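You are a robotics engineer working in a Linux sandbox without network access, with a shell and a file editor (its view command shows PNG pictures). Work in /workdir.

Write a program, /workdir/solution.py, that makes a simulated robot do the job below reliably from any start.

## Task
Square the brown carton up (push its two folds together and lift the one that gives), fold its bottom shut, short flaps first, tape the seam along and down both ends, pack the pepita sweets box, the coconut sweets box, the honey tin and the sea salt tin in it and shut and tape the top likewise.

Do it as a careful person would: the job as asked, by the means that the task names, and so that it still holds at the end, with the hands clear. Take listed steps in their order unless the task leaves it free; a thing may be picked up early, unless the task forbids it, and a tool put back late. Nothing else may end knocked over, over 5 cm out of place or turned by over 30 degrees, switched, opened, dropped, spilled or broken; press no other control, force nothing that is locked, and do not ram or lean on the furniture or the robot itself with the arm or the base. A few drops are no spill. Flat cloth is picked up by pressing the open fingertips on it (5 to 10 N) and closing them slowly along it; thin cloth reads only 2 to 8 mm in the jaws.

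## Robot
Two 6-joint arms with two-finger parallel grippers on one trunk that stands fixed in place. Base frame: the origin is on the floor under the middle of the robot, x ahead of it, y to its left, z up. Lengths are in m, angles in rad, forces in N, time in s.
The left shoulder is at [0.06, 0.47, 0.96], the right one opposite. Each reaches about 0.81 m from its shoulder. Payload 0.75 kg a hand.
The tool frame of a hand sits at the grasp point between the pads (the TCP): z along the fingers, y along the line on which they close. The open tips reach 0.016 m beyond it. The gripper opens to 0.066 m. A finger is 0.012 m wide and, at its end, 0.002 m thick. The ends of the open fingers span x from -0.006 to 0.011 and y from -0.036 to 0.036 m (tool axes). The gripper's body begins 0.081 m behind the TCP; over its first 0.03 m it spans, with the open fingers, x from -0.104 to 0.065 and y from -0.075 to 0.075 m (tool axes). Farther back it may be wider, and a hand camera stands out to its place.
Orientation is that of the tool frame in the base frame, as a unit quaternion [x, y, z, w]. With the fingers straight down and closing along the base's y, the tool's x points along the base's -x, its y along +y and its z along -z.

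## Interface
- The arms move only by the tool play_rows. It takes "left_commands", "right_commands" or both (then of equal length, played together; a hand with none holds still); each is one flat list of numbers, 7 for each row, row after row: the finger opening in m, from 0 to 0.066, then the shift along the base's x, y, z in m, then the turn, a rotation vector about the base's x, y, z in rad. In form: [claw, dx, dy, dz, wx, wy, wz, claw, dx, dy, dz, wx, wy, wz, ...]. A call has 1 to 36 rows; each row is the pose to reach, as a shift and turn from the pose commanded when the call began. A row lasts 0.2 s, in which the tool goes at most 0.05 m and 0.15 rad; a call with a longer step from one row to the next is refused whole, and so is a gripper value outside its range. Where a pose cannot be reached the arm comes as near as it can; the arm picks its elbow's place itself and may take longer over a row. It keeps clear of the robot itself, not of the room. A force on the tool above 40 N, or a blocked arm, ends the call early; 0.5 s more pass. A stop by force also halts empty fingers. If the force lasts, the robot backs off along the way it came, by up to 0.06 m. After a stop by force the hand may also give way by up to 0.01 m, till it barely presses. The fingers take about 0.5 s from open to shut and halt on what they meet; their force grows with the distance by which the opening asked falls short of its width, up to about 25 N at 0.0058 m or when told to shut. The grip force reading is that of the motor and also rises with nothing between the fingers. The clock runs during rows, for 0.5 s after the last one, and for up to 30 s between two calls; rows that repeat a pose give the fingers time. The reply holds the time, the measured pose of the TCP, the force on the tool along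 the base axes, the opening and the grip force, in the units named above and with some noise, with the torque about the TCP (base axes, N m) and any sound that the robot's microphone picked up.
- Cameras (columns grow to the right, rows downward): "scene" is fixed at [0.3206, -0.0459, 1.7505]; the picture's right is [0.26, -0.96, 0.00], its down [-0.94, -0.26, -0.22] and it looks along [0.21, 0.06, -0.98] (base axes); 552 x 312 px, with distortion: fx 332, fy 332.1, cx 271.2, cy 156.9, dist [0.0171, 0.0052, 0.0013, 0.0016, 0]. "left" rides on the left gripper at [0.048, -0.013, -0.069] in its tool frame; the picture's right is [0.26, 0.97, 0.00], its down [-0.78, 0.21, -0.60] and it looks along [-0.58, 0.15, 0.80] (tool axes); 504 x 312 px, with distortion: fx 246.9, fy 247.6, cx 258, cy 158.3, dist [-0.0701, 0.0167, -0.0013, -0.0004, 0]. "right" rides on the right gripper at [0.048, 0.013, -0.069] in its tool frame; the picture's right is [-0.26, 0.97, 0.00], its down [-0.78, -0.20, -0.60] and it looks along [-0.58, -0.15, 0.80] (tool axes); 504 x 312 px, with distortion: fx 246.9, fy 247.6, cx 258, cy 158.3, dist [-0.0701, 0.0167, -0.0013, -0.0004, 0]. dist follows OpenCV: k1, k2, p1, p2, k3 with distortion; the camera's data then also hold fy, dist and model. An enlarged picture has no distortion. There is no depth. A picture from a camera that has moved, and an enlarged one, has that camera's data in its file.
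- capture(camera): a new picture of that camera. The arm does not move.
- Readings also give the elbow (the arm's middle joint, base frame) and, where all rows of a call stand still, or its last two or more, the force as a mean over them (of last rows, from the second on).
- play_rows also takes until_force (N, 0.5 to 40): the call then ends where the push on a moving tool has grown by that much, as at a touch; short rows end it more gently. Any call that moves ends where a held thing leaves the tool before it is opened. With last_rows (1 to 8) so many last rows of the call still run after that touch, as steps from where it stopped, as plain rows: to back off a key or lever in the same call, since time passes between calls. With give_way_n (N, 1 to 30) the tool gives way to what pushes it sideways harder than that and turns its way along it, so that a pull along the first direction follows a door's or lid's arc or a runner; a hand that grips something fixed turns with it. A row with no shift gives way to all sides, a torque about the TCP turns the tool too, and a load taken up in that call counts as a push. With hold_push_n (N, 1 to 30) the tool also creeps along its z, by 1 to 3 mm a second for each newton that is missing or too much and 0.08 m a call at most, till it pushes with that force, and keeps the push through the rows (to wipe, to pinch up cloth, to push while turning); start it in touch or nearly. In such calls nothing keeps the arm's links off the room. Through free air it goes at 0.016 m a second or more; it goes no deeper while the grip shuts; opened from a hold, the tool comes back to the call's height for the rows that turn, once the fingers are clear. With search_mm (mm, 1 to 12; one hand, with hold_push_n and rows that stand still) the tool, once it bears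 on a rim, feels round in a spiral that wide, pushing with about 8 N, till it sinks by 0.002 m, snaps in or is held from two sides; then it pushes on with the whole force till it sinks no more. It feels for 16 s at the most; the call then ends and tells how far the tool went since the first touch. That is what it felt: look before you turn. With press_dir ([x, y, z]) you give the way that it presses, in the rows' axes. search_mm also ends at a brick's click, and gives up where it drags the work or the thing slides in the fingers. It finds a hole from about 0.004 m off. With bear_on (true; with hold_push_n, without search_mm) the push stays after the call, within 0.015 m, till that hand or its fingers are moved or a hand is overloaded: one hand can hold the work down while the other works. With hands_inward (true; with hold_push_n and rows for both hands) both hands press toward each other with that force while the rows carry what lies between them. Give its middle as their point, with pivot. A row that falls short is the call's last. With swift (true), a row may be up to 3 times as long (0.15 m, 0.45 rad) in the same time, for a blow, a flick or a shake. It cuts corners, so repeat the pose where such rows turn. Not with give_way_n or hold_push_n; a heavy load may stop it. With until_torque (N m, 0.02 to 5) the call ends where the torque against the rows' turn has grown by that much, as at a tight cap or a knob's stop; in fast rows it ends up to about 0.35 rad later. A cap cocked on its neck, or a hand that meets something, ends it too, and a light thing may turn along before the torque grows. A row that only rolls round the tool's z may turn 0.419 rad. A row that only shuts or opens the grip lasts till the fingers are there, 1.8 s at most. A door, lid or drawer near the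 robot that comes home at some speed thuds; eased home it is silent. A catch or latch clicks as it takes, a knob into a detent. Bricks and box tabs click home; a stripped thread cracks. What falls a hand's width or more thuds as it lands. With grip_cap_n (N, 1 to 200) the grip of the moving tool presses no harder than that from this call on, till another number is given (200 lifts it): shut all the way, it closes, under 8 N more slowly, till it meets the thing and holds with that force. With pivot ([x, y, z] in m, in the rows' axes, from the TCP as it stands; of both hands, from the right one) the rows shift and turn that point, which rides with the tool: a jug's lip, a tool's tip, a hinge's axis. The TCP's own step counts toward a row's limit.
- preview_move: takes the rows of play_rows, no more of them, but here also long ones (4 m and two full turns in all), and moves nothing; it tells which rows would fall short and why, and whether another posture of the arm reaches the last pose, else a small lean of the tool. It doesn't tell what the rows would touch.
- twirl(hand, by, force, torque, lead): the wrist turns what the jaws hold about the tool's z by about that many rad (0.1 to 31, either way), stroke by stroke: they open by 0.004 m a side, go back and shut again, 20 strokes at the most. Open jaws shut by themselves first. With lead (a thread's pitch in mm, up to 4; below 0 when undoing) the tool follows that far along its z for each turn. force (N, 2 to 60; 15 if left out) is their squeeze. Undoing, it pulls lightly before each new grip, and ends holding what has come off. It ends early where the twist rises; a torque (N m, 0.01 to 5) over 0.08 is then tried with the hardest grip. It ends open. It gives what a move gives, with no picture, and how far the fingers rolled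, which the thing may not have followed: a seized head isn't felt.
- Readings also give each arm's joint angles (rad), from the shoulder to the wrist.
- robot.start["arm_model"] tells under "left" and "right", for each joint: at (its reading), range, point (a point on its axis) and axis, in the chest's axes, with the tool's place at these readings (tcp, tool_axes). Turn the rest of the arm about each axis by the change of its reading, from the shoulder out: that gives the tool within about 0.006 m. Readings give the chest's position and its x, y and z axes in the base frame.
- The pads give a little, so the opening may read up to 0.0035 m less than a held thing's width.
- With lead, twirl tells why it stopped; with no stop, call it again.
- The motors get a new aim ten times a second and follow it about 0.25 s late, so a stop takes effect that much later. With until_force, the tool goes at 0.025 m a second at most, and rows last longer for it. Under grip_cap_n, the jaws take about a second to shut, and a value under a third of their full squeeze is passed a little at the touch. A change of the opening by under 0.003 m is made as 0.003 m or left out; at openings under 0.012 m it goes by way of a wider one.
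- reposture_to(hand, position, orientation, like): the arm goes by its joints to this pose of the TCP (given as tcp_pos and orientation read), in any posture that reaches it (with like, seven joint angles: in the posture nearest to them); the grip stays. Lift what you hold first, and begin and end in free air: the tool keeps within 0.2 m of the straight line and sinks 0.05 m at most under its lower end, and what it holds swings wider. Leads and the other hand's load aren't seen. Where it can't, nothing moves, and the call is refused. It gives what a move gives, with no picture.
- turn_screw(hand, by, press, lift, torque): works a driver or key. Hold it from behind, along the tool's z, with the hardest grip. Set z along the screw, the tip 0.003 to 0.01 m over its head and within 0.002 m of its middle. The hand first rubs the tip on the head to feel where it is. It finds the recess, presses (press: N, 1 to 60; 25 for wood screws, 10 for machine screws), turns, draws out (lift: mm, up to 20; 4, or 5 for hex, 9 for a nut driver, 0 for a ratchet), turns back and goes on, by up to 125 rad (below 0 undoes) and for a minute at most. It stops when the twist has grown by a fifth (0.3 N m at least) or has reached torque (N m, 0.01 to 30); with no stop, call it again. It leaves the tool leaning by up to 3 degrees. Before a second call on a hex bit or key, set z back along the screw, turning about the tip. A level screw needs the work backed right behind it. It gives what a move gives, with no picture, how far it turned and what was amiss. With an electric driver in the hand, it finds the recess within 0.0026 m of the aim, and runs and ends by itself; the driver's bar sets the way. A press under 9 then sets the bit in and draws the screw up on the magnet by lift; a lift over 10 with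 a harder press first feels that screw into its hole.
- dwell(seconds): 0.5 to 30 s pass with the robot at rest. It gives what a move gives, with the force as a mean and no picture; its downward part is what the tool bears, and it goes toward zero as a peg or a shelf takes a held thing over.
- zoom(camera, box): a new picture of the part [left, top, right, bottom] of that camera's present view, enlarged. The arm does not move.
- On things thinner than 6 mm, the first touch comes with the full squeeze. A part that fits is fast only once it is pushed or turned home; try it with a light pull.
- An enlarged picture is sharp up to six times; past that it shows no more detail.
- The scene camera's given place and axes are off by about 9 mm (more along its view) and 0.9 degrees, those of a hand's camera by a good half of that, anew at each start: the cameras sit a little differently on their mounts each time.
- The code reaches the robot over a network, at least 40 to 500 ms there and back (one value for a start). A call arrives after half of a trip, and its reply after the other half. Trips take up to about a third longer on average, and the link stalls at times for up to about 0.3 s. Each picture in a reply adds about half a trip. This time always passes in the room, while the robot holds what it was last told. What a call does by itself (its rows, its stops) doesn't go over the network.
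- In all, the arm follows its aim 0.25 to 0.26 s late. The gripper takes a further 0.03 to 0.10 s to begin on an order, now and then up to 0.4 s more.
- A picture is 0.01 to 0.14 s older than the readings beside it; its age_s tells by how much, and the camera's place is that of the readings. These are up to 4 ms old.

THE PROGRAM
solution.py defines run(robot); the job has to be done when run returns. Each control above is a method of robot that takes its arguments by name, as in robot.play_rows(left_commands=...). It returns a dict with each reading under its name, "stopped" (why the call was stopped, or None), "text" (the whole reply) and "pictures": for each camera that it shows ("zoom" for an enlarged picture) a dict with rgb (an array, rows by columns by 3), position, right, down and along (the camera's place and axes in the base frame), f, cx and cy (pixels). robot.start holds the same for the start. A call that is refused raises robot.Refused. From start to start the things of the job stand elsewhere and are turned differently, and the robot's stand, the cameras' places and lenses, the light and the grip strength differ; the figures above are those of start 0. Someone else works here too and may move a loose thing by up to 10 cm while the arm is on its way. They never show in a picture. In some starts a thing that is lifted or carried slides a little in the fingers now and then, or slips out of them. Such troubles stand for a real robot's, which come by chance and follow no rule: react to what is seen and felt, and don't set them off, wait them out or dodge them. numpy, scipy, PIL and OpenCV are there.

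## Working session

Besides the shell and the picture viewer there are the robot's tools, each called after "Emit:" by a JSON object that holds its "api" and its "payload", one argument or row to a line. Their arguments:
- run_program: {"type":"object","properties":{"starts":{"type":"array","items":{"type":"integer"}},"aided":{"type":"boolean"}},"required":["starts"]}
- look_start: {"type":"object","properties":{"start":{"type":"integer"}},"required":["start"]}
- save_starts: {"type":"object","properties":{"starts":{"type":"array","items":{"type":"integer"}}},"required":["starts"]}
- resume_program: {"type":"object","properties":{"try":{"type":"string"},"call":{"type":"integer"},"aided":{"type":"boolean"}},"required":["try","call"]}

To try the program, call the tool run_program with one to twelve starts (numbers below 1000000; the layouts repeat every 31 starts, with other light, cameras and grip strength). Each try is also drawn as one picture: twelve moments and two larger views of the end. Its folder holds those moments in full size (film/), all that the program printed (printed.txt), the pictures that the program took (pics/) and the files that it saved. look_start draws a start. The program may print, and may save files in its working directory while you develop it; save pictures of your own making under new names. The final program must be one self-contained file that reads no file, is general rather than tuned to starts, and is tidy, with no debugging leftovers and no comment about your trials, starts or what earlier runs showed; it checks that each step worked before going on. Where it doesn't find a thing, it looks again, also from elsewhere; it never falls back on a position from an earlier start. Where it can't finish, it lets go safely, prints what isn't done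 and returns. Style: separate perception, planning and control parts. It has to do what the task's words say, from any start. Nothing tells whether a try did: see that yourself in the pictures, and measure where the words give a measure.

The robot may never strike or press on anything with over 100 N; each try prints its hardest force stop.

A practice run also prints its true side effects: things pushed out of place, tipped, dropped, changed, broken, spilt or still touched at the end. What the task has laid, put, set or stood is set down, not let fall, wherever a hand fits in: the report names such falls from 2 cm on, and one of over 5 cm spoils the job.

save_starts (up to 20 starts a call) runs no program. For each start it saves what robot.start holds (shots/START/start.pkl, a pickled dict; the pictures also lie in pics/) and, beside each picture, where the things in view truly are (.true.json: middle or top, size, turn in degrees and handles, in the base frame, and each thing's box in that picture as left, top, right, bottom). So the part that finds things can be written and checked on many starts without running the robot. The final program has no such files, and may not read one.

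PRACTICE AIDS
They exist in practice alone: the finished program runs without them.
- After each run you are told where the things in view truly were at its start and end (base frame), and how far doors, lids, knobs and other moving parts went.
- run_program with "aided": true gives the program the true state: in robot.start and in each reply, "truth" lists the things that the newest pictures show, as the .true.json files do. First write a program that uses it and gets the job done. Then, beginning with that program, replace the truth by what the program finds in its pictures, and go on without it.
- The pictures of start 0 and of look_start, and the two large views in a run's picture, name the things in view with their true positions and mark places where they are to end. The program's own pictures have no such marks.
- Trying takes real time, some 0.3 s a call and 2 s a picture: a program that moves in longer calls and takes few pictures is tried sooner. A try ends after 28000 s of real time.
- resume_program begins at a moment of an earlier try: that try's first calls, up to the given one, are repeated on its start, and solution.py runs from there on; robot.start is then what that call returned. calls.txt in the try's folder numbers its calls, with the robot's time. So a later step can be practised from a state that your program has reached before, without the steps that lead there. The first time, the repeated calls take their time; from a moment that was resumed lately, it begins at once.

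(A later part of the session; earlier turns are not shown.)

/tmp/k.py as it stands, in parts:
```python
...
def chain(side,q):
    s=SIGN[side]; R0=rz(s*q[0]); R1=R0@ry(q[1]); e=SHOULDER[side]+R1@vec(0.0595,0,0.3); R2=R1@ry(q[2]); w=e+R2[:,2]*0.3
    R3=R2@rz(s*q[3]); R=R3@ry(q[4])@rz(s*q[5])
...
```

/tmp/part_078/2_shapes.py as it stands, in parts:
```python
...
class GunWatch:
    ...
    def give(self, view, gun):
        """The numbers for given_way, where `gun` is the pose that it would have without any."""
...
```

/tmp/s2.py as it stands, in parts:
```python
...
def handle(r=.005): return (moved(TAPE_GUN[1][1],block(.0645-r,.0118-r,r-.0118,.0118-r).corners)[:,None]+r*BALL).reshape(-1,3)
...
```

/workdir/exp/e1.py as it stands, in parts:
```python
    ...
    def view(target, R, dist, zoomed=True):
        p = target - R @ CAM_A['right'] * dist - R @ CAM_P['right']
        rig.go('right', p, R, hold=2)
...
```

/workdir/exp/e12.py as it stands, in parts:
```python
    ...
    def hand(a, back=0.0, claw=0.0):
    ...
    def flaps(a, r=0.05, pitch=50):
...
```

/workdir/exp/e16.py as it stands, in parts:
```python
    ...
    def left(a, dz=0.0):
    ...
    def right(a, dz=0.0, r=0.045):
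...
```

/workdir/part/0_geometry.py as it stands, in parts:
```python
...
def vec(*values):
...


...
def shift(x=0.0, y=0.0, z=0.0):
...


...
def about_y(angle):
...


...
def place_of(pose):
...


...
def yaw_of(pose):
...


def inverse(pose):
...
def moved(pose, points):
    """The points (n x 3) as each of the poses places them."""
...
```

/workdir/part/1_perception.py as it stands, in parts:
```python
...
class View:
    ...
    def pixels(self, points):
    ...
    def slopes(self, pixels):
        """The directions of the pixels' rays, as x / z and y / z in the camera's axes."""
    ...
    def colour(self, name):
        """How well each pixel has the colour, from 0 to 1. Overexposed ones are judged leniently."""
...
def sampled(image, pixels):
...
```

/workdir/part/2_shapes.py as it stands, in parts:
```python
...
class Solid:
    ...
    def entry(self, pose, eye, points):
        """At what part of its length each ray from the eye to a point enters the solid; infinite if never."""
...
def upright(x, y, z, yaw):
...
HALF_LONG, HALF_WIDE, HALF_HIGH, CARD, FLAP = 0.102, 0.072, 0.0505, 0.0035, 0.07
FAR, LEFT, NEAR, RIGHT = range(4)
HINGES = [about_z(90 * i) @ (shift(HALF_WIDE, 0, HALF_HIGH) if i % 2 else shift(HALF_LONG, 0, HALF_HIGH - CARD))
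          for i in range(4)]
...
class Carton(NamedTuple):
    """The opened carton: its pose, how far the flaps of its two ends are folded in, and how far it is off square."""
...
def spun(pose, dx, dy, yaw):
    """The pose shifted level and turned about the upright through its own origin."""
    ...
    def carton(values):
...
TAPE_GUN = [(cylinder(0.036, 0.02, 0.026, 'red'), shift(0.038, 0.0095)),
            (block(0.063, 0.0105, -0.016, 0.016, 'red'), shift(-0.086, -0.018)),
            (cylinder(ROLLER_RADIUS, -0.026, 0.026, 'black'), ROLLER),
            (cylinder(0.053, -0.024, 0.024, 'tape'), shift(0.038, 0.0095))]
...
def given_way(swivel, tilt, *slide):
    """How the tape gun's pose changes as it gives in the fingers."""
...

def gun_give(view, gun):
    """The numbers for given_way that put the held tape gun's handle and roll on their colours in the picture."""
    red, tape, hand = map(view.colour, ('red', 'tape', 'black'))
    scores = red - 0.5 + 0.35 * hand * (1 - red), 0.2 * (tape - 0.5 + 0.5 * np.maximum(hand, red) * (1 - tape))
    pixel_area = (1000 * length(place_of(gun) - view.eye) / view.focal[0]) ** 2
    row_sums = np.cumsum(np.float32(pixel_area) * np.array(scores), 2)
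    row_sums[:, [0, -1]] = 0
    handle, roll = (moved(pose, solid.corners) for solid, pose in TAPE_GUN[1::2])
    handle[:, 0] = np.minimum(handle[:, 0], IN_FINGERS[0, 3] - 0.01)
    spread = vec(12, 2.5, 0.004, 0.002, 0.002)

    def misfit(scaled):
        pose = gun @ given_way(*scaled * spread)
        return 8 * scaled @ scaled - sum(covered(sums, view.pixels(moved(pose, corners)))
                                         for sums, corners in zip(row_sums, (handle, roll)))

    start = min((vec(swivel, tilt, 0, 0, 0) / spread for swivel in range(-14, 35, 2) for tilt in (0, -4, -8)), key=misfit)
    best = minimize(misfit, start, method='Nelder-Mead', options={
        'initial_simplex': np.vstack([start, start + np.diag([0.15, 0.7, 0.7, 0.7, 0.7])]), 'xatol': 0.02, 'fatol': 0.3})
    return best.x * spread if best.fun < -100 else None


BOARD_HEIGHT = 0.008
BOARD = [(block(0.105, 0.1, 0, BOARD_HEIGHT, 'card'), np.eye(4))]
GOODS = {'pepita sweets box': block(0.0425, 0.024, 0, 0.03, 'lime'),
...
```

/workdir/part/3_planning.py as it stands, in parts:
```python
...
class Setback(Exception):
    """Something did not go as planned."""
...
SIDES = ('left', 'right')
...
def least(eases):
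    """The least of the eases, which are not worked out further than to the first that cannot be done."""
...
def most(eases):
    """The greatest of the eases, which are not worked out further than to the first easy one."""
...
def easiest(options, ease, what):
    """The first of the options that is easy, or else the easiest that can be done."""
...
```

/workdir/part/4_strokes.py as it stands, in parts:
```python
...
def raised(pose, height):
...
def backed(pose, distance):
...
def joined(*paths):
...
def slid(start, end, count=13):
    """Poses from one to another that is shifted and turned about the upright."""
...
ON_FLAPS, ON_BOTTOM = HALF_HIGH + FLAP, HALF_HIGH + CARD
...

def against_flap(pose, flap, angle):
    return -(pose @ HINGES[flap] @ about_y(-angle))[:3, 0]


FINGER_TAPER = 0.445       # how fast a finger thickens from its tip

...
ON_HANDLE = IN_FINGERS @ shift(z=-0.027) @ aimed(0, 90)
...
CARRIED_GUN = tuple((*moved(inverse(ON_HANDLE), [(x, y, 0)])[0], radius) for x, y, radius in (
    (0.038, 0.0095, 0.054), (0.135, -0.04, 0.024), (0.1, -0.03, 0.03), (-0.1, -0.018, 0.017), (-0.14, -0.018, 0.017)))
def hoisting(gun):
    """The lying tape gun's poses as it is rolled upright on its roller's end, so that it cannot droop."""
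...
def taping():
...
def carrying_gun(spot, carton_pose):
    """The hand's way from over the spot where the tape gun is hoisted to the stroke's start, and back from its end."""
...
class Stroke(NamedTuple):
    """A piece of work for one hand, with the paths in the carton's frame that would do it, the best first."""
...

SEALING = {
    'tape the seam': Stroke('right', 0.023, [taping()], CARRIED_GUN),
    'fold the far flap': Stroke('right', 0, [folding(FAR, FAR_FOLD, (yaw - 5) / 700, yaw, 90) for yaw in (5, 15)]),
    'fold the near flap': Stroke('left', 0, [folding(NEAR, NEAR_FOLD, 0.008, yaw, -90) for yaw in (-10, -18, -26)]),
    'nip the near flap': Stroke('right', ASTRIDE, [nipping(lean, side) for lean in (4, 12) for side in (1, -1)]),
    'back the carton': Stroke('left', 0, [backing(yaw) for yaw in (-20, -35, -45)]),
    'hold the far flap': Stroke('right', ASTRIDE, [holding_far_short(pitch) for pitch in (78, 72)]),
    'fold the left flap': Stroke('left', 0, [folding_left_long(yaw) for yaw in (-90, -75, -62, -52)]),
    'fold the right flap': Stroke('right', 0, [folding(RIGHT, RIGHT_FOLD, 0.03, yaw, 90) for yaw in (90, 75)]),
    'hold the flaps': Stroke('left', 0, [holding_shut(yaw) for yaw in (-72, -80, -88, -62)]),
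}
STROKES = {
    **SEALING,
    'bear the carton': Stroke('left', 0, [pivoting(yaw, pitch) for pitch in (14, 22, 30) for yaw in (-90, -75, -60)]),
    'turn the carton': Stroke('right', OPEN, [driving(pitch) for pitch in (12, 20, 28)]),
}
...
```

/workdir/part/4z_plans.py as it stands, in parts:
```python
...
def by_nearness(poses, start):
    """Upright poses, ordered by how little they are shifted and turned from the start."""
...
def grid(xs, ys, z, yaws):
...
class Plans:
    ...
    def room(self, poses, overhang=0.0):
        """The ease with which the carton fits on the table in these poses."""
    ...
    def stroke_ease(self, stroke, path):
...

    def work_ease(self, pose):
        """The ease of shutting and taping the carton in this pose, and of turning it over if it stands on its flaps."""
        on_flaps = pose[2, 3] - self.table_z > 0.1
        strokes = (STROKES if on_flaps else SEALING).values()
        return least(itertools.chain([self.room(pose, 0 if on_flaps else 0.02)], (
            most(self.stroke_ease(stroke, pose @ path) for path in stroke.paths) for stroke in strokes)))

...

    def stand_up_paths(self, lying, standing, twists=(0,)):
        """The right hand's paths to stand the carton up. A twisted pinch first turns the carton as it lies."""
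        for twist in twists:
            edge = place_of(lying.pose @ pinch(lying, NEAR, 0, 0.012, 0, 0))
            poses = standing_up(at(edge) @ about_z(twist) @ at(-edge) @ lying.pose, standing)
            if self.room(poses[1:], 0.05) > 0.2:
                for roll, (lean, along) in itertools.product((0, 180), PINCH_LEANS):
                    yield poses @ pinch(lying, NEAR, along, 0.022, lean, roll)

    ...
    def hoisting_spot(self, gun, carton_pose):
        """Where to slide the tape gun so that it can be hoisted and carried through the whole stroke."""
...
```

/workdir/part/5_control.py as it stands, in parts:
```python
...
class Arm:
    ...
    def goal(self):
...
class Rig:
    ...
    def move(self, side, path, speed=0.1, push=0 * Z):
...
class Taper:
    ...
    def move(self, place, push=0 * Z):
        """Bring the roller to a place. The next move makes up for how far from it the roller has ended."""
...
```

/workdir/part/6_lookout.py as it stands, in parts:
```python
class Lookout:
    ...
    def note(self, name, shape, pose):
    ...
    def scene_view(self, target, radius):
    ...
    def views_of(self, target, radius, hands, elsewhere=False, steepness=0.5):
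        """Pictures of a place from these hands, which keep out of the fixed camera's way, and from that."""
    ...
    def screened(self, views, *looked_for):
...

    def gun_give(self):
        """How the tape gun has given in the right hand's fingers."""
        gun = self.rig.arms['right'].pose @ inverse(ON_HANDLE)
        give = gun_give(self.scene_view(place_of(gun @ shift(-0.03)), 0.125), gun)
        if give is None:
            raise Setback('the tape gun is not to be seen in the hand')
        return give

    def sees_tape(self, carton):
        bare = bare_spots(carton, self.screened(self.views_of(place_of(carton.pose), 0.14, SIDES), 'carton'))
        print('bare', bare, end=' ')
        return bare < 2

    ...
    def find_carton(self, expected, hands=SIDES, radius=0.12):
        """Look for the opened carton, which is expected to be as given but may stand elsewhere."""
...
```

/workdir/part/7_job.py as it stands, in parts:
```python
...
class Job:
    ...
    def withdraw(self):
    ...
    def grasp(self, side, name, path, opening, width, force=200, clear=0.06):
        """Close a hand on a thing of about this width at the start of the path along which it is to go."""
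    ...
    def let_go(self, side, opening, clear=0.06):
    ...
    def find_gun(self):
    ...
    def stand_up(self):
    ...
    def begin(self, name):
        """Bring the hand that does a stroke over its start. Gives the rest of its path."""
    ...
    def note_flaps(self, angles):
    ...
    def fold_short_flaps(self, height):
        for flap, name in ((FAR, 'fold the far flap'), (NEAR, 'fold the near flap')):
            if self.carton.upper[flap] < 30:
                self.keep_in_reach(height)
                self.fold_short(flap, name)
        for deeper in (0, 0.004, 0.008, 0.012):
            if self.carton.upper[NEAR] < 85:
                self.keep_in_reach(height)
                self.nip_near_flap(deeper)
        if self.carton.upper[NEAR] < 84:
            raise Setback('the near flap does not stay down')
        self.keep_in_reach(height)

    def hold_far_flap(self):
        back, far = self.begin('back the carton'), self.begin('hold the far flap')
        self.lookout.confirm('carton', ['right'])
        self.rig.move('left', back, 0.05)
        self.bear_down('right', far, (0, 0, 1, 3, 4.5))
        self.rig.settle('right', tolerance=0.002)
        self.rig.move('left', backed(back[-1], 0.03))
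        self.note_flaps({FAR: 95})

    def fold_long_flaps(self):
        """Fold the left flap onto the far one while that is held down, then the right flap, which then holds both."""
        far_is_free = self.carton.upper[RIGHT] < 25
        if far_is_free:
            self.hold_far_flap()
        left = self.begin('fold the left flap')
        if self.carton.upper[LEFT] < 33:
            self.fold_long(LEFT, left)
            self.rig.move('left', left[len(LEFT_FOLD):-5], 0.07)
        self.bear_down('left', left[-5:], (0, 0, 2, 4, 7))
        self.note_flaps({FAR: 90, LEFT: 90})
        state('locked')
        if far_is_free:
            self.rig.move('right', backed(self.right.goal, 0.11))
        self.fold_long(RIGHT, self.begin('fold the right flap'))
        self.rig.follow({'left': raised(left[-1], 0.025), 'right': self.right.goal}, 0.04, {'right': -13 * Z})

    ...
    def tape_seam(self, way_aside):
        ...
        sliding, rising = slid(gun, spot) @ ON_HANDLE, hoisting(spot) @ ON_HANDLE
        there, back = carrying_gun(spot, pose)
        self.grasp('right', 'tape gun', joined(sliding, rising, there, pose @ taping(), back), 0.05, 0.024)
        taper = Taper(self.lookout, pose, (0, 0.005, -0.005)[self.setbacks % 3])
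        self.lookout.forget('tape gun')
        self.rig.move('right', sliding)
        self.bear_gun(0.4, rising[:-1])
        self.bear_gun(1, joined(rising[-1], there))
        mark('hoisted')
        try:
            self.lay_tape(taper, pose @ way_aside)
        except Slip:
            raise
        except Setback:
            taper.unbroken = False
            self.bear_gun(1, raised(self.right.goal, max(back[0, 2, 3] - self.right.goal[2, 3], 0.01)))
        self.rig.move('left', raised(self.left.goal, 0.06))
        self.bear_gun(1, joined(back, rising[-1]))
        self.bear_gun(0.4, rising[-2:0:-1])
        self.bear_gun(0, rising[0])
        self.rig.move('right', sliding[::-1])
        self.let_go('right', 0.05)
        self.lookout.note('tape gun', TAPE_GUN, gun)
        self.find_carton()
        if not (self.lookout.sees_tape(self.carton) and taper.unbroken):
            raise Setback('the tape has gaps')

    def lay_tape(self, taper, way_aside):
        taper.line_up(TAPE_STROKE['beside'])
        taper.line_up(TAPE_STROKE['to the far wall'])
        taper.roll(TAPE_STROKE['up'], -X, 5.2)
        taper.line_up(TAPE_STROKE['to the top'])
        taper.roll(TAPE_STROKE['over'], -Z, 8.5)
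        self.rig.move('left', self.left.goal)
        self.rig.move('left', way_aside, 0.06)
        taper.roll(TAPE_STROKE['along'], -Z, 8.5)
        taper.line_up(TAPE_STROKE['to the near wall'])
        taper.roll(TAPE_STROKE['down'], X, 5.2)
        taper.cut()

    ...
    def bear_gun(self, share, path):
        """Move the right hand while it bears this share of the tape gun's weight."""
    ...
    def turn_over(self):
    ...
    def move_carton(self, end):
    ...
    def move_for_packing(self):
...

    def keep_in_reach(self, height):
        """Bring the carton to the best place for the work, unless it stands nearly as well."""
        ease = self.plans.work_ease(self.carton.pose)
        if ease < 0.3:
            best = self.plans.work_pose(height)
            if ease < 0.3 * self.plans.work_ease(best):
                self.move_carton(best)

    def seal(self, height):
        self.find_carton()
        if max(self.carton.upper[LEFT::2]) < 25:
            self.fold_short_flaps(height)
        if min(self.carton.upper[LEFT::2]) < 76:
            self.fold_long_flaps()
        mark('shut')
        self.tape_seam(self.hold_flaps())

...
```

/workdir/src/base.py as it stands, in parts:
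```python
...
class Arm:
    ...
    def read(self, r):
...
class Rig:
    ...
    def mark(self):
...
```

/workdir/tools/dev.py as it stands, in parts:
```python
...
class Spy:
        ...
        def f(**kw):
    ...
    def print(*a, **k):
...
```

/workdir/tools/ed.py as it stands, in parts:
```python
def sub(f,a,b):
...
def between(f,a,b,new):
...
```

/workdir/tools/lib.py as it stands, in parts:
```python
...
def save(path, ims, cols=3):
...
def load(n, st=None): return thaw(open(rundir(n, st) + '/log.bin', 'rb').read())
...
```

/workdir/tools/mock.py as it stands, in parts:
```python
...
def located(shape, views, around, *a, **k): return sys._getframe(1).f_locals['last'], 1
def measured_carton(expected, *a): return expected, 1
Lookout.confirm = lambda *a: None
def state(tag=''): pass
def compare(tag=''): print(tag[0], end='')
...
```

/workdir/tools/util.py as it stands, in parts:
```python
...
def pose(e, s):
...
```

```bash
cd /workdir; cat tools/ed.py; cp -r part /tmp/part_079; mkdir -p backup; cp -r part backup/part_079; cat > /tmp/e.py <<'E'
exec(open('/workdir/tools/ed.py').read())
# far flap: way out is the way in
sub('7', """    def hold_far_flap(self):
        back, far = self.begin('back the carton'), self.begin('hold the far flap')
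""", """    def hold_far_flap(self):
        \"\"\"The right hand brings the far flap down while the left backs the carton. Gives where it came from.\"\"\"
        back, far = self.begin('back the carton'), self.begin('hold the far flap')
        start = self.right.goal
""")
sub('7', """        self.note_flaps({FAR: 95})
""", """        self.note_flaps({FAR: 95})
        return start
""")
sub('7', """        far_is_free = self.carton.upper[RIGHT] < 25
        if far_is_free:
            self.hold_far_flap()
""", """        way_out = self.hold_far_flap() if self.carton.upper[RIGHT] < 25 else None
""")
sub('7', """        if far_is_free:
            self.rig.move('right', backed(self.right.goal, 0.11))
""", """        if way_out is not None:
            self.rig.move('right', joined(backed(self.right.goal, 0.04), raised(way_out, 0.01)))
""")
# reach to spare for the tape
between('4z', "    def work_ease(self, pose):", "    def stand_up_paths(", '''    def work_ease(self, pose, late=False):
        """The ease of shutting and taping the carton in this pose, and of turning it over if it stands on its flaps.

        Late in the work, when its short flaps are folded, it may overhang the table but must leave reach to spare.
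        """
        on_flaps = pose[2, 3] - self.table_z > 0.1
        strokes = [(stroke, spun(pose, 0.008 * late, 0, 0) if stroke.carried else pose)
                   for name, stroke in (STROKES if on_flaps else SEALING).items() if not (late and name in SHORT_FOLDS)]
        return least(itertools.chain([self.room(pose, 0.02 * (late or not on_flaps))], (
            most(self.stroke_ease(stroke, place @ path) for path in stroke.paths) for stroke, place in strokes)))

    def work_pose(self, height, late=False):
        poses = grid(np.arange(0.38, 0.58, 0.015), np.arange(-0.22, -0.03, 0.02), self.table_z + height,
                     range(-24, 13, 6))
        return easiest(by_nearness(poses, upright(0.44, -0.1, 0, -4)), lambda pose: self.work_ease(pose, late),
                       'work on the carton')

''')
sub('4_', """SEALING = {
    'tape the seam': Stroke('right', 0.023, [taping()], CARRIED_GUN),
    'fold the far flap'""", """SHORT_FOLDS = {
    'fold the far flap'""")
sub('4_', """for side in (1, -1)]),
    'back the carton'""", """for side in (1, -1)]),
}
SEALING = {
    'tape the seam': Stroke('right', 0.023, [taping()], CARRIED_GUN),
    **SHORT_FOLDS,
    'back the carton'""")
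between('7', "    def keep_in_reach(self, height):", "    def seal(", '''    def keep_in_reach(self, height, late=False):
        """Bring the carton to the best place for the work, unless it stands nearly as well."""
        ease = self.plans.work_ease(self.carton.pose, late)
        if ease < 0.3:
            best = self.plans.work_pose(height, late)
            if ease < 0.3 * self.plans.work_ease(best, late):
                self.move_carton(best)

''')
sub('7', """            raise Setback('the near flap does not stay down')
        self.keep_in_reach(height)
""", """            raise Setback('the near flap does not stay down')
        self.keep_in_reach(height, late=True)
""")
sub('4_', '''def against_flap(pose, flap, angle):
    return -(pose @ HINGES[flap] @ about_y(-angle))[:3, 0]


''', '')
# a slid gun
sub('2', """def gun_give(view, gun):
    \"\"\"The numbers for given_way that put the held tape gun's handle and roll on their colours in the picture.\"\"\"
""", """def gun_give(view, gun, slides=(0,)):
    \"\"\"The numbers for given_way that put the held tape gun's handle and roll on their colours in the picture.

    They are sought from each of the given slides along the handle.
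    \"\"\"
""")
sub('2', "spread = vec(12, 2.5, 0.004, 0.002, 0.002)", "spread = vec(12, 2.5, 0.004 + max(slides) / 3, 0.002, 0.002)")
sub('2', """    start = min((vec(swivel, tilt, 0, 0, 0) / spread for swivel in range(-14, 35, 2) for tilt in (0, -4, -8)), key=misfit)
""", """    starts = np.array(list(itertools.product(range(-14, 35, 2), (0, -4, -8), slides, [0], [0]))) / spread
    start = min(starts, key=misfit)
""")
sub('6', "    def gun_give(self):", "    def gun_give(self, slides=(0,)):")
sub('6', "give = gun_give(self.scene_view(place_of(gun @ shift(-0.03)), 0.125), gun)",
    "give = gun_give(self.scene_view(place_of(gun @ shift(max(slides) / 2 - 0.03)), 0.125), gun, slides)")
between('7', "        mark('hoisted')\n", "    def lay_tape(", '''        mark('hoisted')
        slide = 0.0
        try:
            slide = self.lookout.gun_give(np.arange(0, 0.11, 0.02))[2]
            print('slide %.0f' % (slide * 1e3), end=' ')
            if slide > 0.035:
                raise Setback('the tape gun has slid in the fingers')
            slide = 0.0
            self.lay_tape(taper, pose @ way_aside)
        except Slip:
            raise
        except Setback:
            taper.unbroken = False
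            self.bear_gun(1, raised(self.right.goal, max(back[0, 2, 3] - self.right.goal[2, 3], 0.01)))
        self.rig.move('left', raised(self.left.goal, 0.06))
        self.put_gun_down(*(path @ inverse(ON_HANDLE) @ shift(-slide) @ ON_HANDLE for path in (back, rising, sliding)))
        self.lookout.note('tape gun', TAPE_GUN, gun)
        self.find_carton()
        if not (self.lookout.sees_tape(self.carton) and taper.unbroken):
            raise Setback('the tape has gaps')

    def put_gun_down(self, back, rising, sliding):
        self.bear_gun(1, joined(back, rising[-1]))
        self.bear_gun(0.4, rising[-2:0:-1])
        self.bear_gun(0, rising[0])
        self.rig.move('right', sliding[::-1])
        self.let_go('right', 0.05)

''')
E
python3 /tmp/e.py; cat tools/from; grep -n "SEALING" part/*.py | cut -c1-120
```

```text
def sub(f,a,b):
    f='/workdir/part/'+[x for x in __import__('os').listdir('/workdir/part') if x.startswith(f+'_')][0]
    s=open(f).read(); assert s.count(a)==1,(f,a[:60],s.count(a)); open(f,'w').write(s.replace(a,b))
def between(f,a,b,new):
    f='/workdir/part/'+[x for x in __import__('os').listdir('/workdir/part') if x.startswith(f+'_')][0]
    s=open(f).read(); assert s.count(a)==1,(f,a[:60],s.count(a)); i=s.index(a); j=s.index(b,i+1); open(f,'w').write(s[:i]+new+s[j:])
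#!/bin/bash
# from STEP run/start:call...  (0 find 1 room 2 square 3 stand 4 bottom 5 turn 6 move 7-10 pack 11 top)
n=$1; shift; sed "s/FIRST/$n/" /workdir/exp/s7.py > /tmp/from.py; /workdir/tools/mk /tmp/from.py "$@"
part/4_strokes.py:244:SEALING = {
part/4_strokes.py:256:    **SEALING,
part/4z_plans.py:55:                   for name, stroke in (STROKES if on_flaps else SEALING).items() if not (late and nTraceback (most recent call last):
  File "/tmp/e.py", line 43, in <module>
    sub('4_', """SEALING = {
    ~~~^^^^^^^^^^^^^^^^^^^^^
        'tape the seam': Stroke('right', 0.023, [taping()], CARRIED_GUN),
        ^^^^^^^^^^^^^^^^^^^^^^^^^^^^^^^^^^^^^^^^^^^^^^^^^^^^^^^^^^^^^^^^^
        'fold the far flap'""", """SHORT_FOLDS = {
        ^^^^^^^^^^^^^^^^^^^^^^^^^^^^^^^^^^^^^^^^^^
        'fold the far flap'""")
        ^^^^^^^^^^^^^^^^^^^^^^^
  File "<string>", line 2, in sub
IndexError: list index out of range
```

```bash
cd /workdir; cp backup/part_079/*.py part/; sed -i "s/sub('4_'/sub('4'/" /tmp/e.py; cat >> /tmp/e.py <<'E'
between('6', "    def find_carton(self, expected", "        raise Setback('the carton is not as it", '''    def find_carton(self, expected, hands=SIDES, radius=0.12, others=()):
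        """Look for the opened carton, which is expected to be as given, or as one of the others, but may stand elsewhere."""
        views = []
        for look in range(3):
            views = views[:-1] + self.views_of(place_of(expected.pose), 0.17 + 0.03 * look, hands, look > 0)
            found = [measured_carton(guess, self.screened(views, 'carton'), radius, self.table_front)
                     for guess in (expected, *others)]
            if others: print('match', [round(float(f[1]), 2) for f in found], end=' ')
            carton, match = max(found, key=lambda carton_and_match: carton_and_match[1])
            if match > 0.3 - 0.04 * look:
                self.note('carton', carton.shape, carton.pose)
                return carton
''')
between('7', "    def stand_up(self):", "    def begin(", '''    def stand_up(self):
        standing = self.plans.work_pose(ON_FLAPS)
        self.find_carton(SIDES, 0.12, self.attitudes)
        if self.carton.pose[2, 2] < 0.5:
            self.attitudes = self.carton, Carton(standing)
            path = self.plans.stand_up(self.carton, standing)
            self.grasp('right', 'carton', path, 0.04, CARD, clear=0.045)
            self.rig.move('right', path, 0.08)
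            state('up')
            self.let_go('right', 0.03, 0.045)
            self.find_carton(SIDES, 0.12, self.attitudes[:1], **self.attitudes[1]._asdict())
        if self.carton.pose[2, 2] < 0.5:
            raise Setback('the carton does not stand')

''')
E
python3 - <<'E'
s=open('/tmp/e.py').read()
s=s[:s.index("between('7', \"    def stand_up(self):\"")]
s+='''
between('7', "    def stand_up(self):", "    def begin(", """    def stand_up(self):
        standing = Carton(self.plans.work_pose(ON_FLAPS))
        self.find_carton(others=[standing] * bool(self.setbacks))
        if self.carton.pose[2, 2] < 0.5:
            path = self.plans.stand_up(self.carton, standing.pose)
            self.grasp('right', 'carton', path, 0.04, CARD, clear=0.045)
            self.rig.move('right', path, 0.08)
            state('up')
            self.let_go('right', 0.03, 0.045)
            self.find_carton_as(standing)

""")
between('7', "    def find_carton(self, *how, **changes):", "    def find_gun(", """    def find_carton(self, *how, **options):
        self.lookout.note('carton', self.carton.shape, self.carton.pose)
        self.carton = self.lookout.find_carton(self.carton, *how, **options)

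    def find_carton_as(self, expected):
        \\"\\"\\"Make sure that the carton has been tipped over as expected, and is not as it was before.\\"\\"\\"
        before, self.carton = self.carton, expected
        self.find_carton(others=[before])
        if abs(self.carton.pose[2, 3] - expected.pose[2, 3]) > 0.01:
            raise Setback('the carton has fallen back')

""")
sub('7', "        self.find_carton(pose=end)\\n", "        self.carton = self.carton._replace(pose=end)\\n        self.find_carton()\\n")
sub('7', """    def turn_over(self):
        end, paths""", """    def turn_over(self):
        if self.setbacks:
            below = raised(self.carton.pose, self.lookout.table_z + ON_BOTTOM - self.carton.pose[2, 3])
            self.find_carton(others=[Carton(below, lower=SHUT)])
            if self.carton.lower == SHUT:
                return
        end, paths""")
sub('7', "        self.carton = Carton(end, lower=(90,) * 4)\\n", "        self.find_carton_as(Carton(end, lower=SHUT))\\n")
sub('7', """    def move_for_packing(self):
        self.find_carton()
""", """    def move_for_packing(self):
        if self.setbacks:
            self.find_carton()
""")
sub('7', """    def seal(self, height):
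        self.find_carton()
""", """    def seal(self, height):
        if self.setbacks or height == ON_BOTTOM:
            self.find_carton()
""")
sub('2', "FAR, LEFT, NEAR, RIGHT = range(4)\\n", "FAR, LEFT, NEAR, RIGHT = range(4)\\nSHUT = (90,) * 4\\n")
'''
open('/tmp/e.py','w').write(s)
E
python3 /tmp/e.py; cat exp/s7.py; cat > exp/slid.py <<'E'
def main(job):
    self = job
    print([(side, self.rig.view(side).size) for side in SIDES])
    for _ in range(2): print(self.lookout.gun_give(np.arange(0, 0.11, 0.02)))
    gun = upright(0.564, -0.674, 0.7619, 13); pose = self.carton.pose
    spot = self.plans.hoisting_spot(gun, pose)
    sliding, rising = slid(gun, spot) @ ON_HANDLE, hoisting(spot) @ ON_HANDLE
    there, back = carrying_gun(spot, pose)
    slide = self.lookout.gun_give(np.arange(0, 0.11, 0.02))[2]
    if not 0.04 < slide < 0.12: slide = 0.08
    print(place_of(spot), yaw_of(spot), slide)
    self.bear_gun(1, raised(self.right.goal, max(back[0, 2, 3] - self.right.goal[2, 3], 0.01)))
    self.rig.move('left', raised(self.left.goal, 0.06))
    self.put_gun_down(*(path @ inverse(ON_HANDLE) @ shift(-slide) @ ON_HANDLE for path in (back, rising, sliding)))
    self.lookout.note('tape gun', TAPE_GUN, gun)
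    self.withdraw()
    self.setbacks = 1
    self.seal(ON_FLAPS); mark('sealed'); compare('sealed')
    self.setbacks = 0
    self.turn_over(); compare('turned')
E
sed -i 's/^def measured_carton(expected, \*a): return expected, 1/def measured_carton(expected, *a): return expected, 1/' tools/mock.py; tools/mk; tools/dry 9 1 14 2>&1 | cut -c1-200; tools/mk exp/slid.py 79/1:319
```

```text
def main(job):
    job.run(FIRST)
    goods()
-- 9 fmsmatch [1.0, 1.0] sccnslide 0 smatch [1.0, 1.0] tmmppppmccnslide 0 spThe carton is packed and taped shut.
calls 708 t 1258
-- 1 fmsmatch [1.0, 1.0] sccnslide 0 smatch [1.0, 1.0] tmmppppmccnslide 0 spThe carton is packed and taped shut.
calls 732 t 1297
-- 14 fmsmatch [1.0, 1.0] sccnslide 0 smatch [1.0, 1.0] tmmppppmccnslide 0 spThe carton is packed and taped shut.
calls 713 t 1262
```

Emit:
{"api": "resume_program", "payload": {
  "try": "079_start1",
  "call": 319,
  "aided": true
}}

```text
start 1: the program ran to its end; ended at 516 s after 4 calls; force stops 0; side effects: pc carton back bottom is still touched; pc gun is still touched; pc carton front bottom is still touched; picture: runs/080_start1/film.png
truly, at the start (base frame, m): pepita sweets box middle [0.575, 0.15, 0.753], turned 71.0 degrees; brown carton inside top [0.457, -0.188, 0.803], turned -75.0 degrees; coconut sweets box middle [0.695, 0.226, 0.758], turned 79.0 degrees; honey tin middle [0.667, 0.125, 0.759], turned 75.0 degrees; sea salt tin middle [0.603, 0.252, 0.759], turned 75.0 degrees; brown carton front bottom flap middle [0.416, -0.199, 0.732], turned to 0.0 degrees (shut 90.0, open 0.0); brown carton left bottom flap middle [0.412, -0.169, 0.738], turned to 0.0 degrees (shut 90.0, open 0.0); brown carton back bottom flap middle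 [0.453, -0.334, 0.741], turned to 0.0 degrees (shut 90.0, open 0.0); brown carton left wall middle [0.492, -0.147, 0.738], turned to 2.0 degrees (shut 90.0, open 0.0); brown carton back wall middle [0.536, -0.312, 0.741], turned to 178.0 degrees (shut 90.0, open 0.0); brown carton left top flap middle [0.571, -0.126, 0.738], turned to 0.0 degrees (shut 90.0, open 0.0); brown carton front top flap middle [0.583, -0.154, 0.732], turned to 0.0 degrees (shut 90.0, open 0.0); brown carton back top flap middle [0.619, -0.289, 0.741], turned to 0.0 degrees (shut 90.0, open 0.0); red tape gun middle [0.562, -0.568, 0.759], turned 11.0 degrees
truly, at the end (base frame, m): brown carton middle [0.471, -0.012, 0.851], turned -178.0 degrees; pepita sweets box middle [0.575, 0.15, 0.753], turned 71.0 degrees; brown carton inside top [0.474, -0.083, 0.896], turned -178.0 degrees; coconut sweets box middle [0.695, 0.226, 0.758], turned 79.0 degrees; honey tin middle [0.667, 0.125, 0.759], turned 75.0 degrees; sea salt tin middle [0.603, 0.252, 0.759], turned 75.0 degrees; brown carton right bottom flap middle [0.404, -0.088, 0.898], turned to 90.0 degrees (shut 90.0, open 0.0); brown carton back bottom flap middle [0.469, -0.12, 0.902], turned to 90.3 degrees (shut 90.0, open 0.0); brown carton front bottom flap middle [0.472, -0.047, 0.904], turned to 86.2 degrees (shut 90.0, open 0.0); brown carton right wall middle [0.369, -0.087, 0.851], turned to 87.2 degrees (shut 90.0, open 0.0); brown carton back wall middle [0.47, -0.155, 0.851], turned to 92.8 degrees (shut 90.0, open 0.0); brown carton left bottom flap middle [0.537, -0.079, 0.898], turned to 90.0 degrees (shut 90.0, open 0.0); red tape gun middle [0.539, -0.247, 1.007], turned 5.0 degrees; brown carton right top flap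 middle [0.369, -0.087, 0.769], turned to -0.0 degrees (shut 90.0, open 0.0); brown carton left wall middle [0.572, -0.08, 0.851], turned to 87.2 degrees (shut 90.0, open 0.0); brown carton back top flap middle [0.47, -0.155, 0.765], turned to 0.6 degrees (shut 90.0, open 0.0)
truly, parts that move: brown carton front bottom flap turns from 90 (shut) to 0 (open) degrees: 0 at the start, 0 to 90.3 on the way, 86.2 at the end; brown carton left bottom flap turns from 90 (shut) to 0 (open) degrees: 0 at the start, -0.2 to 96.9 on the way, 90 at the end; brown carton back bottom flap turns from 90 (shut) to 0 (open) degrees: 0 at the start, 0 to 90.3 on the way, 90.3 at the end; brown carton left wall turns from 90 (shut) to 0 (open) degrees: 2 at the start, 2 to 135 on the way, 87.2 at the end; brown carton back wall turns from 90 (shut) to 0 (open) degrees: 178 at the start, 45 to 178 on the way, 92.8 at the end; brown carton left top flap turns from 90 (shut) to 0 (open) degrees: 0 at the start, 0 to 0 on the way, 0 at the end; brown carton front top flap turns from 90 (shut) to 0 (open) degrees: 0 at the start, -0.5 to 2.5 on the way, 0.9 at the end; brown carton back top flap turns from 90 (shut) to 0 (open) degrees: 0 at the start, 0 to 2.4 on the way, 0.6 at the end
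```

```bash
cd /workdir; cat runs/080_start1/out.txt; cat runs/080_start1/printed.txt; ls runs/080_start1/pics; python3 - <<'E'
import cv2,glob,numpy as np
exec(open('/workdir/tools/lib.py').read())
fs=sorted(glob.glob('runs/080_start1/pics/*.png'))[-3:]
save('/tmp/v.png',[cv2.imread(f)[:,:,::-1] for f in fs],2)
E
```

```text
[('left', array([504., 312.])), ('right', array([504., 312.]))]
[-1.927 -0.623  0.047 -0.002  0.   ]
[-1.769 -0.547  0.047 -0.002  0.   ]
323 SETBACK no room or reach to take up the tape gun hoisting_spot>easiest

calls 323 t 514.7
363_left.json
363_left.png
364_right.json
364_right.png
365_zoom.json
365_zoom.png
366_zoom.json
366_zoom.png
```

View /tmp/v.png

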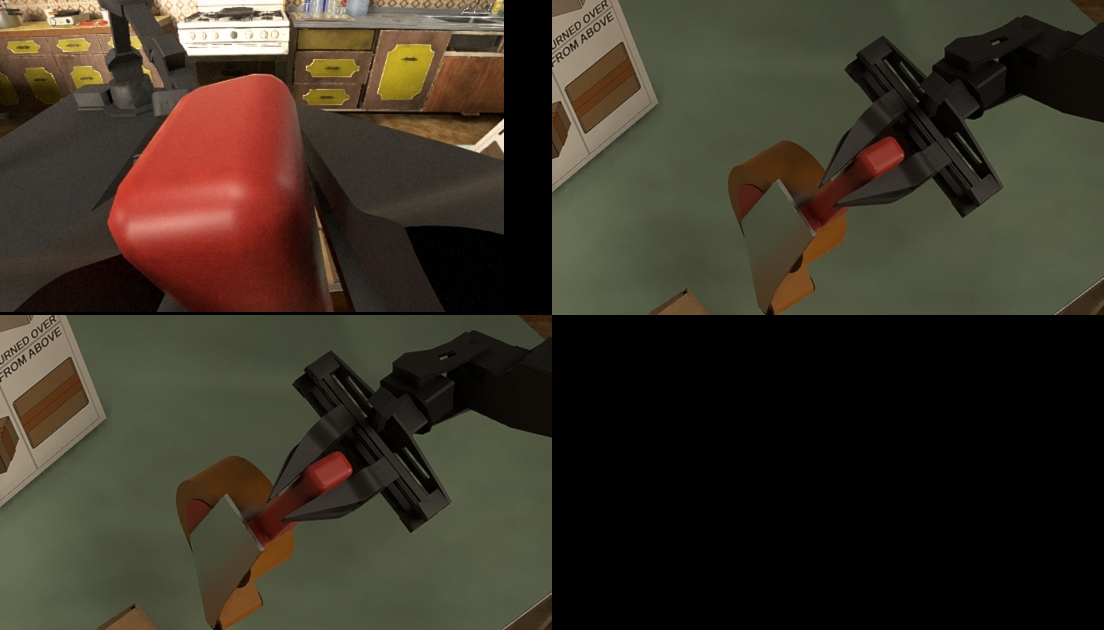

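```bash
cd /workdir; sed -n 1,95p part/1_perception.py; cat > /tmp/a.py <<'E'
exec(open('/workdir/tools/lib.py').read())
es=[e for e in load(80,1)[0] if 'view' in e]; print([e['n'] for e in es])
V=views(80,1); v=V[321]; hand=v.entry['arms']['right'][1]
gun=hand@inverse(ON_HANDLE)
print(place_of(inverse(gun)@v.pose))
E
python3 /tmp/a.py
```

```text
# ======================================================================================================
# Perception: pictures
# ======================================================================================================

# Each colour's range of hue, of saturation and of brightness.
COLOURS = {
    'card': ((20, 44), (0.28, 0.75), (0.03, 1.1)),
    'tape': ((20, 40), (0.61, 1.1), (0.1, 1.1)),
    'yellow': ((36, 54), (0.6, 1.1), (0.2, 1.1)),
    'lime': ((58, 110), (0.28, 1.1), (0.1, 1.1)),
    'blue': ((190, 235), (0.25, 1.1), (0.1, 1.1)),
    'pink': ((-30, 16), (0.16, 1.1), (0.1, 1.1)),
    'red': ((-12, 15), (0.45, 1.1), (0.1, 1.1)),
    'black': ((-200, 200), (-1, 2), (-1, 0.24)),
    'table': ((62, 170), (0.05, 0.34), (0.14, 1.1)),
}


def within(value, low, high, softness):
    return np.clip(np.minimum(value - low, high - value) / softness + 0.5, 0, 1)


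class View:
    """A picture with its camera's pose, and what stood in front of the things when it was taken."""

    def __init__(self, picture, camera, joints=None):
        self.camera, self.joints = camera, joints
        self.rgb = np.ascontiguousarray(picture['rgb'], np.uint8)
        self.size = vec(self.rgb.shape[1], self.rgb.shape[0])
        self.focal = vec(picture['f'], picture.get('fy') or picture['f'])
        self.middle = vec(picture['cx'], picture['cy'])
        self.distortion = np.zeros(5) if picture.get('dist') is None else vec(*picture['dist'])
        self.told_pose = at(picture['position'])
        axes = np.column_stack([picture['right'], picture['down'], picture['along']])
        self.told_pose[:3, :3] = Rotation.from_matrix(axes).as_matrix()
        self.pose = self.told_pose
        self.balls = np.zeros((0, 3)), np.zeros(0)
        self.screens = []
        self.smooth = cv2.GaussianBlur(self.rgb.astype(np.float32) / 255, (0, 0), 0.7)
        self._colours = {}

    @property
    def eye(self):
        return place_of(self.pose)

    def pixels(self, points):
        local = (points - self.eye) @ self.pose[:3, :3]
        x, y = np.moveaxis(local[..., :2] / np.maximum(local[..., 2:], 1e-4), -1, 0).clip(-9, 9)
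        k1, k2, p1, p2, _ = self.distortion
        r2 = np.minimum(x * x + y * y, 2.5)
        gain = 1 + k1 * r2 + k2 * r2 * r2 + 2 * p1 * y + 2 * p2 * x
        return np.stack([x * gain + p2 * r2, y * gain + p1 * r2], -1) * self.focal + self.middle

    def slopes(self, pixels):
        """The directions of the pixels' rays, as x / z and y / z in the camera's axes."""
        lens = np.eye(3)
        lens[:2, :2], lens[:2, 2] = np.diag(self.focal), self.middle
        return cv2.undistortPoints(np.asarray(pixels, float)[:, None], lens, self.distortion)[:, 0]

    def sees(self, points):
        """Whether each point is in the picture and not behind the robot or a screen."""
        pixels = self.pixels(points)
        rays = points - self.eye
        seen = ((pixels > 2) & (pixels < self.size - 3)).all(-1) & (rays @ self.pose[:3, 2] > 0.02)
        centres, radii = self.balls[0] - self.eye, self.balls[1] * 1.15
        apart = length(centres) > radii + 0.012
        centres, radii = centres[apart], radii[apart]
        along = unit(rays) @ centres.T
        crossed = (length(centres) ** 2 - along ** 2 < radii ** 2) & (along > 0) & (along < length(rays)[:, None])
        for solid, pose in self.screens:
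            seen &= ~(solid.entry(pose, self.eye, points) < 1)
        return seen & ~crossed.any(1)

    def colour(self, name):
        """How well each pixel has the colour, from 0 to 1. Overexposed ones are judged leniently."""
        if name not in self._colours:
            hue, saturation, brightness = cv2.split(cv2.cvtColor(self.smooth, cv2.COLOR_RGB2HSV))
            hues, saturations, brightnesses = COLOURS[name]
            glare = within(brightness, 0.985, 2, 0.02)
            leeway = np.ptp(hues) / 2 + (0 if name == 'table' else 20) * glare
            self._colours[name] = (within(wrapped(hue - np.mean(hues)), -leeway, leeway, 5)
                                   * within(saturation * (1 + 0.6 * glare), saturations[0], 9, 0.07)
                                   * within(saturation, -9, saturations[1], 0.07)
                                   * within(brightness, *brightnesses, 0.06)).astype(np.float32)
        return self._colours[name]


def sampled(image, pixels):
    return cv2.remap(image, pixels.astype(np.float32), None, cv2.INTER_LINEAR, borderMode=cv2.BORDER_REPLICATE)


# ======================================================================================================
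# Perception: where the arms and the cameras truly are
# ======================================================================================================

[320, 321, 322, 323]
[-0.0838 -0.0073  0.0472]
```

```bash
cd /workdir; cat > /tmp/a.py <<'E'
exec(open('/workdir/tools/lib.py').read())
V=views(80,1); hand=V[321].entry['arms']['right'][1]
gun=hand@inverse(ON_HANDLE)
ims=[]
for n in (320,321):
    v=V[n]; im=cv2.resize(v.rgb,None,fx=1.3,fy=1.3)
    for g,c in ((gun,(0,255,0)),(gun@shift(.079,0,.02),(0,255,255))):
        for s,p in TAPE_GUN:
            P=moved(g@p,s.edges[:,0]); P=P[(P-v.eye)@v.pose[:3,2]>.005]
            for u,w in v.pixels(P)*1.3: cv2.circle(im,(int(u),int(w)),1,c,-1)
    ims.append(im)
save('/tmp/v.png',ims,2)
E
python3 /tmp/a.py
```

```text
(no output)
```

View /tmp/v.png

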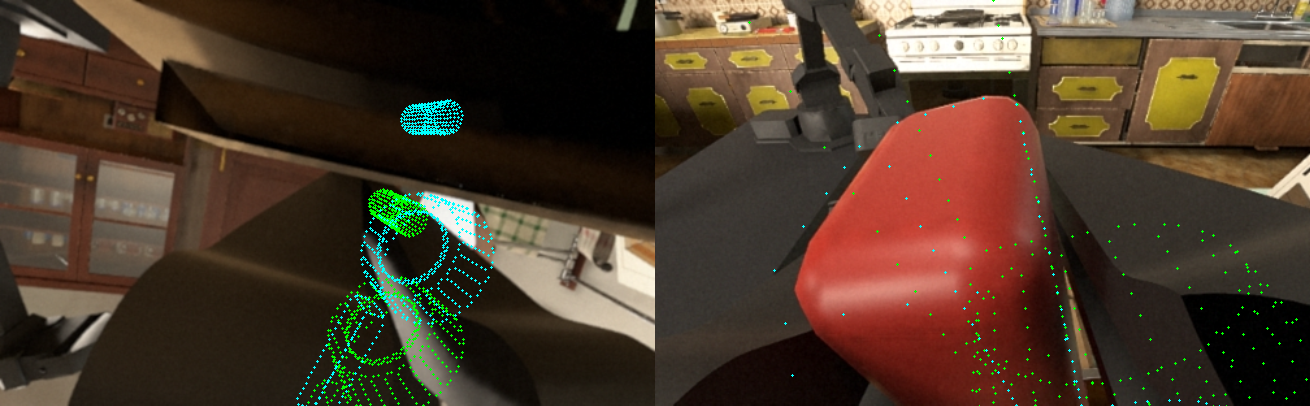

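```bash
cd /workdir; cat > /tmp/e.py <<'E'
exec(open('/workdir/tools/ed.py').read())
sub('2', "BOARD_HEIGHT = 0.008\n", '''def gun_slide(view, gun):
    """How far the tape gun has slid at the least, as the holding hand's own camera shows by the handle's end."""
    pixels = np.mgrid[8:view.size[0]:16, 8:view.size[1]:16].reshape(2, -1).T
    points = moved(view.pose, np.c_[view.slopes(pixels), np.ones(len(pixels))])
    red = sampled(view.colour('red'), pixels[None])[0]
    handle, own = TAPE_GUN[1]

    def misfit(give):
        return np.abs(np.isfinite(handle.entry(gun @ given_way(*give) @ own, view.eye, points)) - red).mean() + give[2]

    return min(itertools.product((-8, 0, 8), [0], np.arange(0, 0.11, 0.01), (-0.003, 0, 0.003),
                                 np.arange(-0.01, 0.028, 0.004)), key=misfit)[2]


BOARD_HEIGHT = 0.008
''')
sub('6', "    def sees_tape(self, carton):", '''    def gun_slide(self):
        """How far the tape gun has slid along its handle."""
        near = gun_slide(self.rig.view('right'), self.rig.arms['right'].pose @ inverse(ON_HANDLE))
        far = self.gun_give(np.arange(0, 0.11, 0.02))[2]
        print('slide %.0f %.0f' % (near * 1e3, far * 1e3), end=' ')
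        return max(near, far)

    def sees_tape(self, carton):''')
sub('7', """            slide = self.lookout.gun_give(np.arange(0, 0.11, 0.02))[2]
            print('slide %.0f' % (slide * 1e3), end=' ')
""", """            slide = self.lookout.gun_slide()
""")
E
python3 /tmp/e.py; echo "Lookout.gun_slide = lambda *a: 0" >> tools/mock.py; cat > /tmp/a.py <<'E'
exec(open('/workdir/tools/lib.py').read())
V=views(80,1); gun=V[321].entry['arms']['right'][1]@inverse(ON_HANDLE)
t=time.time(); print(gun_slide(V[321],gun), time.time()-t)
E
python3 /tmp/a.py; python3 - <<'E'
s=open('/workdir/exp/slid.py').read()
s=s.replace("""    print([(side, self.rig.view(side).size) for side in SIDES])
    for _ in range(2): print(self.lookout.gun_give(np.arange(0, 0.11, 0.02)))
""","").replace("spot = self.plans.hoisting_spot(gun, pose)","spot = upright(0.46, -0.6, 0.7619, -30)").replace("self.lookout.gun_give(np.arange(0, 0.11, 0.02))[2]","self.lookout.gun_slide()")
open('/workdir/exp/slid.py','w').write(s)
E
tools/mk exp/slid.py 79/1:319
```

```text
0.08 0.17846941947937012
```

Emit:
{"api": "resume_program", "payload": {
  "try": "079_start1",
  "call": 319,
  "aided": true
}}

```text
start 1: the program ran to its end; ended at 809 s after 181 calls; force stops 0; side effects: none; picture: runs/081_start1/film.png
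truly, at the start (base frame, m): pepita sweets box middle [0.575, 0.15, 0.753], turned 71.0 degrees; brown carton inside top [0.457, -0.188, 0.803], turned -75.0 degrees; coconut sweets box middle [0.695, 0.226, 0.758], turned 79.0 degrees; honey tin middle [0.667, 0.125, 0.759], turned 75.0 degrees; sea salt tin middle [0.603, 0.252, 0.759], turned 75.0 degrees; brown carton front bottom flap middle [0.416, -0.199, 0.732], turned to 0.0 degrees (shut 90.0, open 0.0); brown carton left bottom flap middle [0.412, -0.169, 0.738], turned to 0.0 degrees (shut 90.0, open 0.0); brown carton back bottom flap middle [0.453, -0.334, 0.741], turned to 0.0 degrees (shut 90.0, open 0.0); brown carton left wall middle [0.492, -0.147, 0.738], turned to 2.0 degrees (shut 90.0, open 0.0); brown carton back wall middle [0.536, -0.312, 0.741], turned to 178.0 degrees (shut 90.0, open 0.0); brown carton left top flap middle [0.571, -0.126, 0.738], turned to 0.0 degrees (shut 90.0, open 0.0); brown carton front top flap middle [0.583, -0.154, 0.732], turned to 0.0 degrees (shut 90.0, open 0.0); brown carton back top flap middle [0.619, -0.289, 0.741], turned to 0.0 degrees (shut 90.0, open 0.0); red tape gun middle [0.562, -0.568, 0.759], turned 11.0 degrees
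truly, at the end (base frame, m): brown carton middle [0.457, -0.012, 0.782], turned 3.0 degrees; pepita sweets box middle [0.575, 0.15, 0.753], turned 71.0 degrees; brown carton inside top [0.46, -0.084, 0.738], turned 3.0 degrees; coconut sweets box middle [0.695, 0.226, 0.758], turned 79.0 degrees; honey tin middle [0.667, 0.125, 0.759], turned 75.0 degrees; brown carton back top flap middle [0.47, -0.155, 0.869], turned to 0.6 degrees (shut 90.0, open 0.0); brown carton left top flap middle [0.362, -0.089, 0.865], turned to 0.0 degrees (shut 90.0, open 0.0); brown carton front top flap middle [0.457, -0.013, 0.869], turned to 0.8 degrees (shut 90.0, open 0.0); brown carton back wall middle [0.47, -0.155, 0.782], turned to 92.8 degrees (shut 90.0, open 0.0); brown carton left wall middle [0.362, -0.089, 0.782], turned to 87.2 degrees (shut 90.0, open 0.0); brown carton left bottom flap middle [0.397, -0.085, 0.736], turned to 89.9 degrees (shut 90.0, open 0.0); brown carton right top flap middle [0.565, -0.078, 0.865], turned to -0.0 degrees (shut 90.0, open 0.0); brown carton back bottom flap middle [0.469, -0.12, 0.732], turned to 90.2 degrees (shut 90.0, open 0.0); parts board middle [0.634, 0.186, 0.734], turned 75.0 degrees; brown carton front bottom flap middle [0.458, -0.048, 0.732], turned to 90.3 degrees (shut 90.0, open 0.0); brown carton right wall middle [0.565, -0.079, 0.782], turned to 87.2 degrees (shut 90.0, open 0.0)
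truly, parts that move: brown carton front bottom flap turns from 90 (shut) to 0 (open) degrees: 0 at the start, 0 to 90.4 on the way, 90.3 at the end; brown carton left bottom flap turns from 90 (shut) to 0 (open) degrees: 0 at the start, 0 to 90 on the way, 89.9 at the end; brown carton back bottom flap turns from 90 (shut) to 0 (open) degrees: 0 at the start, 0 to 90.4 on the way, 90.2 at the end; brown carton left wall turns from 90 (shut) to 0 (open) degrees: 2 at the start, 2 to 87.3 on the way, 87.2 at the end; brown carton back wall turns from 90 (shut) to 0 (open) degrees: 178 at the start, 92.7 to 178 on the way, 92.8 at the end; brown carton left top flap turns from 90 (shut) to 0 (open) degrees: 0 at the start, 0 to 0 on the way, 0 at the end; brown carton front top flap turns from 90 (shut) to 0 (open) degrees: 0 at the start, 0 to 1 on the way, 0.8 at the end; brown carton back top flap turns from 90 (shut) to 0 (open) degrees: 0 at the start, -0.1 to 1.5 on the way, 0.6 at the end
```

```bash
cd /workdir; cut -c1-330 runs/081_start1/out.txt; python3 tools/guntrace.py 81/1 320 335 | cut -c1-120
```

```text
slide 80 47 [ 0.46  -0.6    0.762] -29.999999999999996 0.08
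357 locked KBF=53 LW=87 [-1  1  6] [1 0 3] [0 1 0] [ 0 -1  1]
375 held FBF=87 LW=87 [ 0  1 15] [-1 -2  7] [-1 -1 -1] [-1  1 -1]
slide 0 -8 [sw-0.8 -2 [-5  2  2]] [sw-0.5 -2 [-3  1  1]] 5.4/4 5.2/6r 6.4/7r | [sw0.0 -1 [1 2 4]] 8.6/2r 9.3/4r 8.6/4r | 8.5/5 9.4/5r 9.1/5r 8.8/5r | [sw-1.3 1 [-1  2  3]] 5.9/-5r 6.4/-7r | 4.8/-7r 5.0/-8S off 
bare 0 476 t763 sealed carton [ 0.468 -0.085  0.853] yaw 1.3 sk 2 fl [89 82 86 81] | true [ 0.472 -0.012  0.851] -178.0 LW=87
486 squeezed LW=87 [-1 11  1] [1 1 1] [ -1 -10   0] [ 2 -2  0]
488 turned LW=87 [-2 11  1] [-2 -1 -2] [-2 -9  0] [ 1 -2  2]
match [0.32, 0.27] 500 t808 turned carton [ 0.462 -0.085  0.787] yaw 2.0 sk -3 fl [ 1  1 -1  1] | true [ 0.457 -0.012  0.782] 3.0 LW=87
calls 500 t 808.4
322 bear_gun roller [ 44 -165 -37] pitch 77 sw -0 tl -1 cart [0 0 0] 90 f[1 0 -6] FB86Traceback (most recent call last):
  File "/workdir/tools/guntrace.py", line 21, in <module>
    row = '%d %-8s roller %s pitch %.0f sw %.0f tl %.0f cart %s %d f%s %s %s' % (e['n'], w[-2][:8], (r * 1e3).round().astype(int), np.degrees(np.arctan2(-ax[2], ax[0])), *v, (place_of(C - C0) * 1e3).round().astype(int), c.get('tilt', 0), np.round(e['right_wrist_force']).astype(int), ' '.join(''.join(w[0] for w in n.replace('back', 'K').split()).upper()[:2] + '%d' % round(t['now']) for n, t in sorted(now.items()) if 'now' in t and abs(t['now']) > 2.5 and abs(t['now']-90) > 1.5 and ('flap' in n)), e.get('heard', ''))
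                                                                                         ~^^^^
IndexError: list index out of range
```

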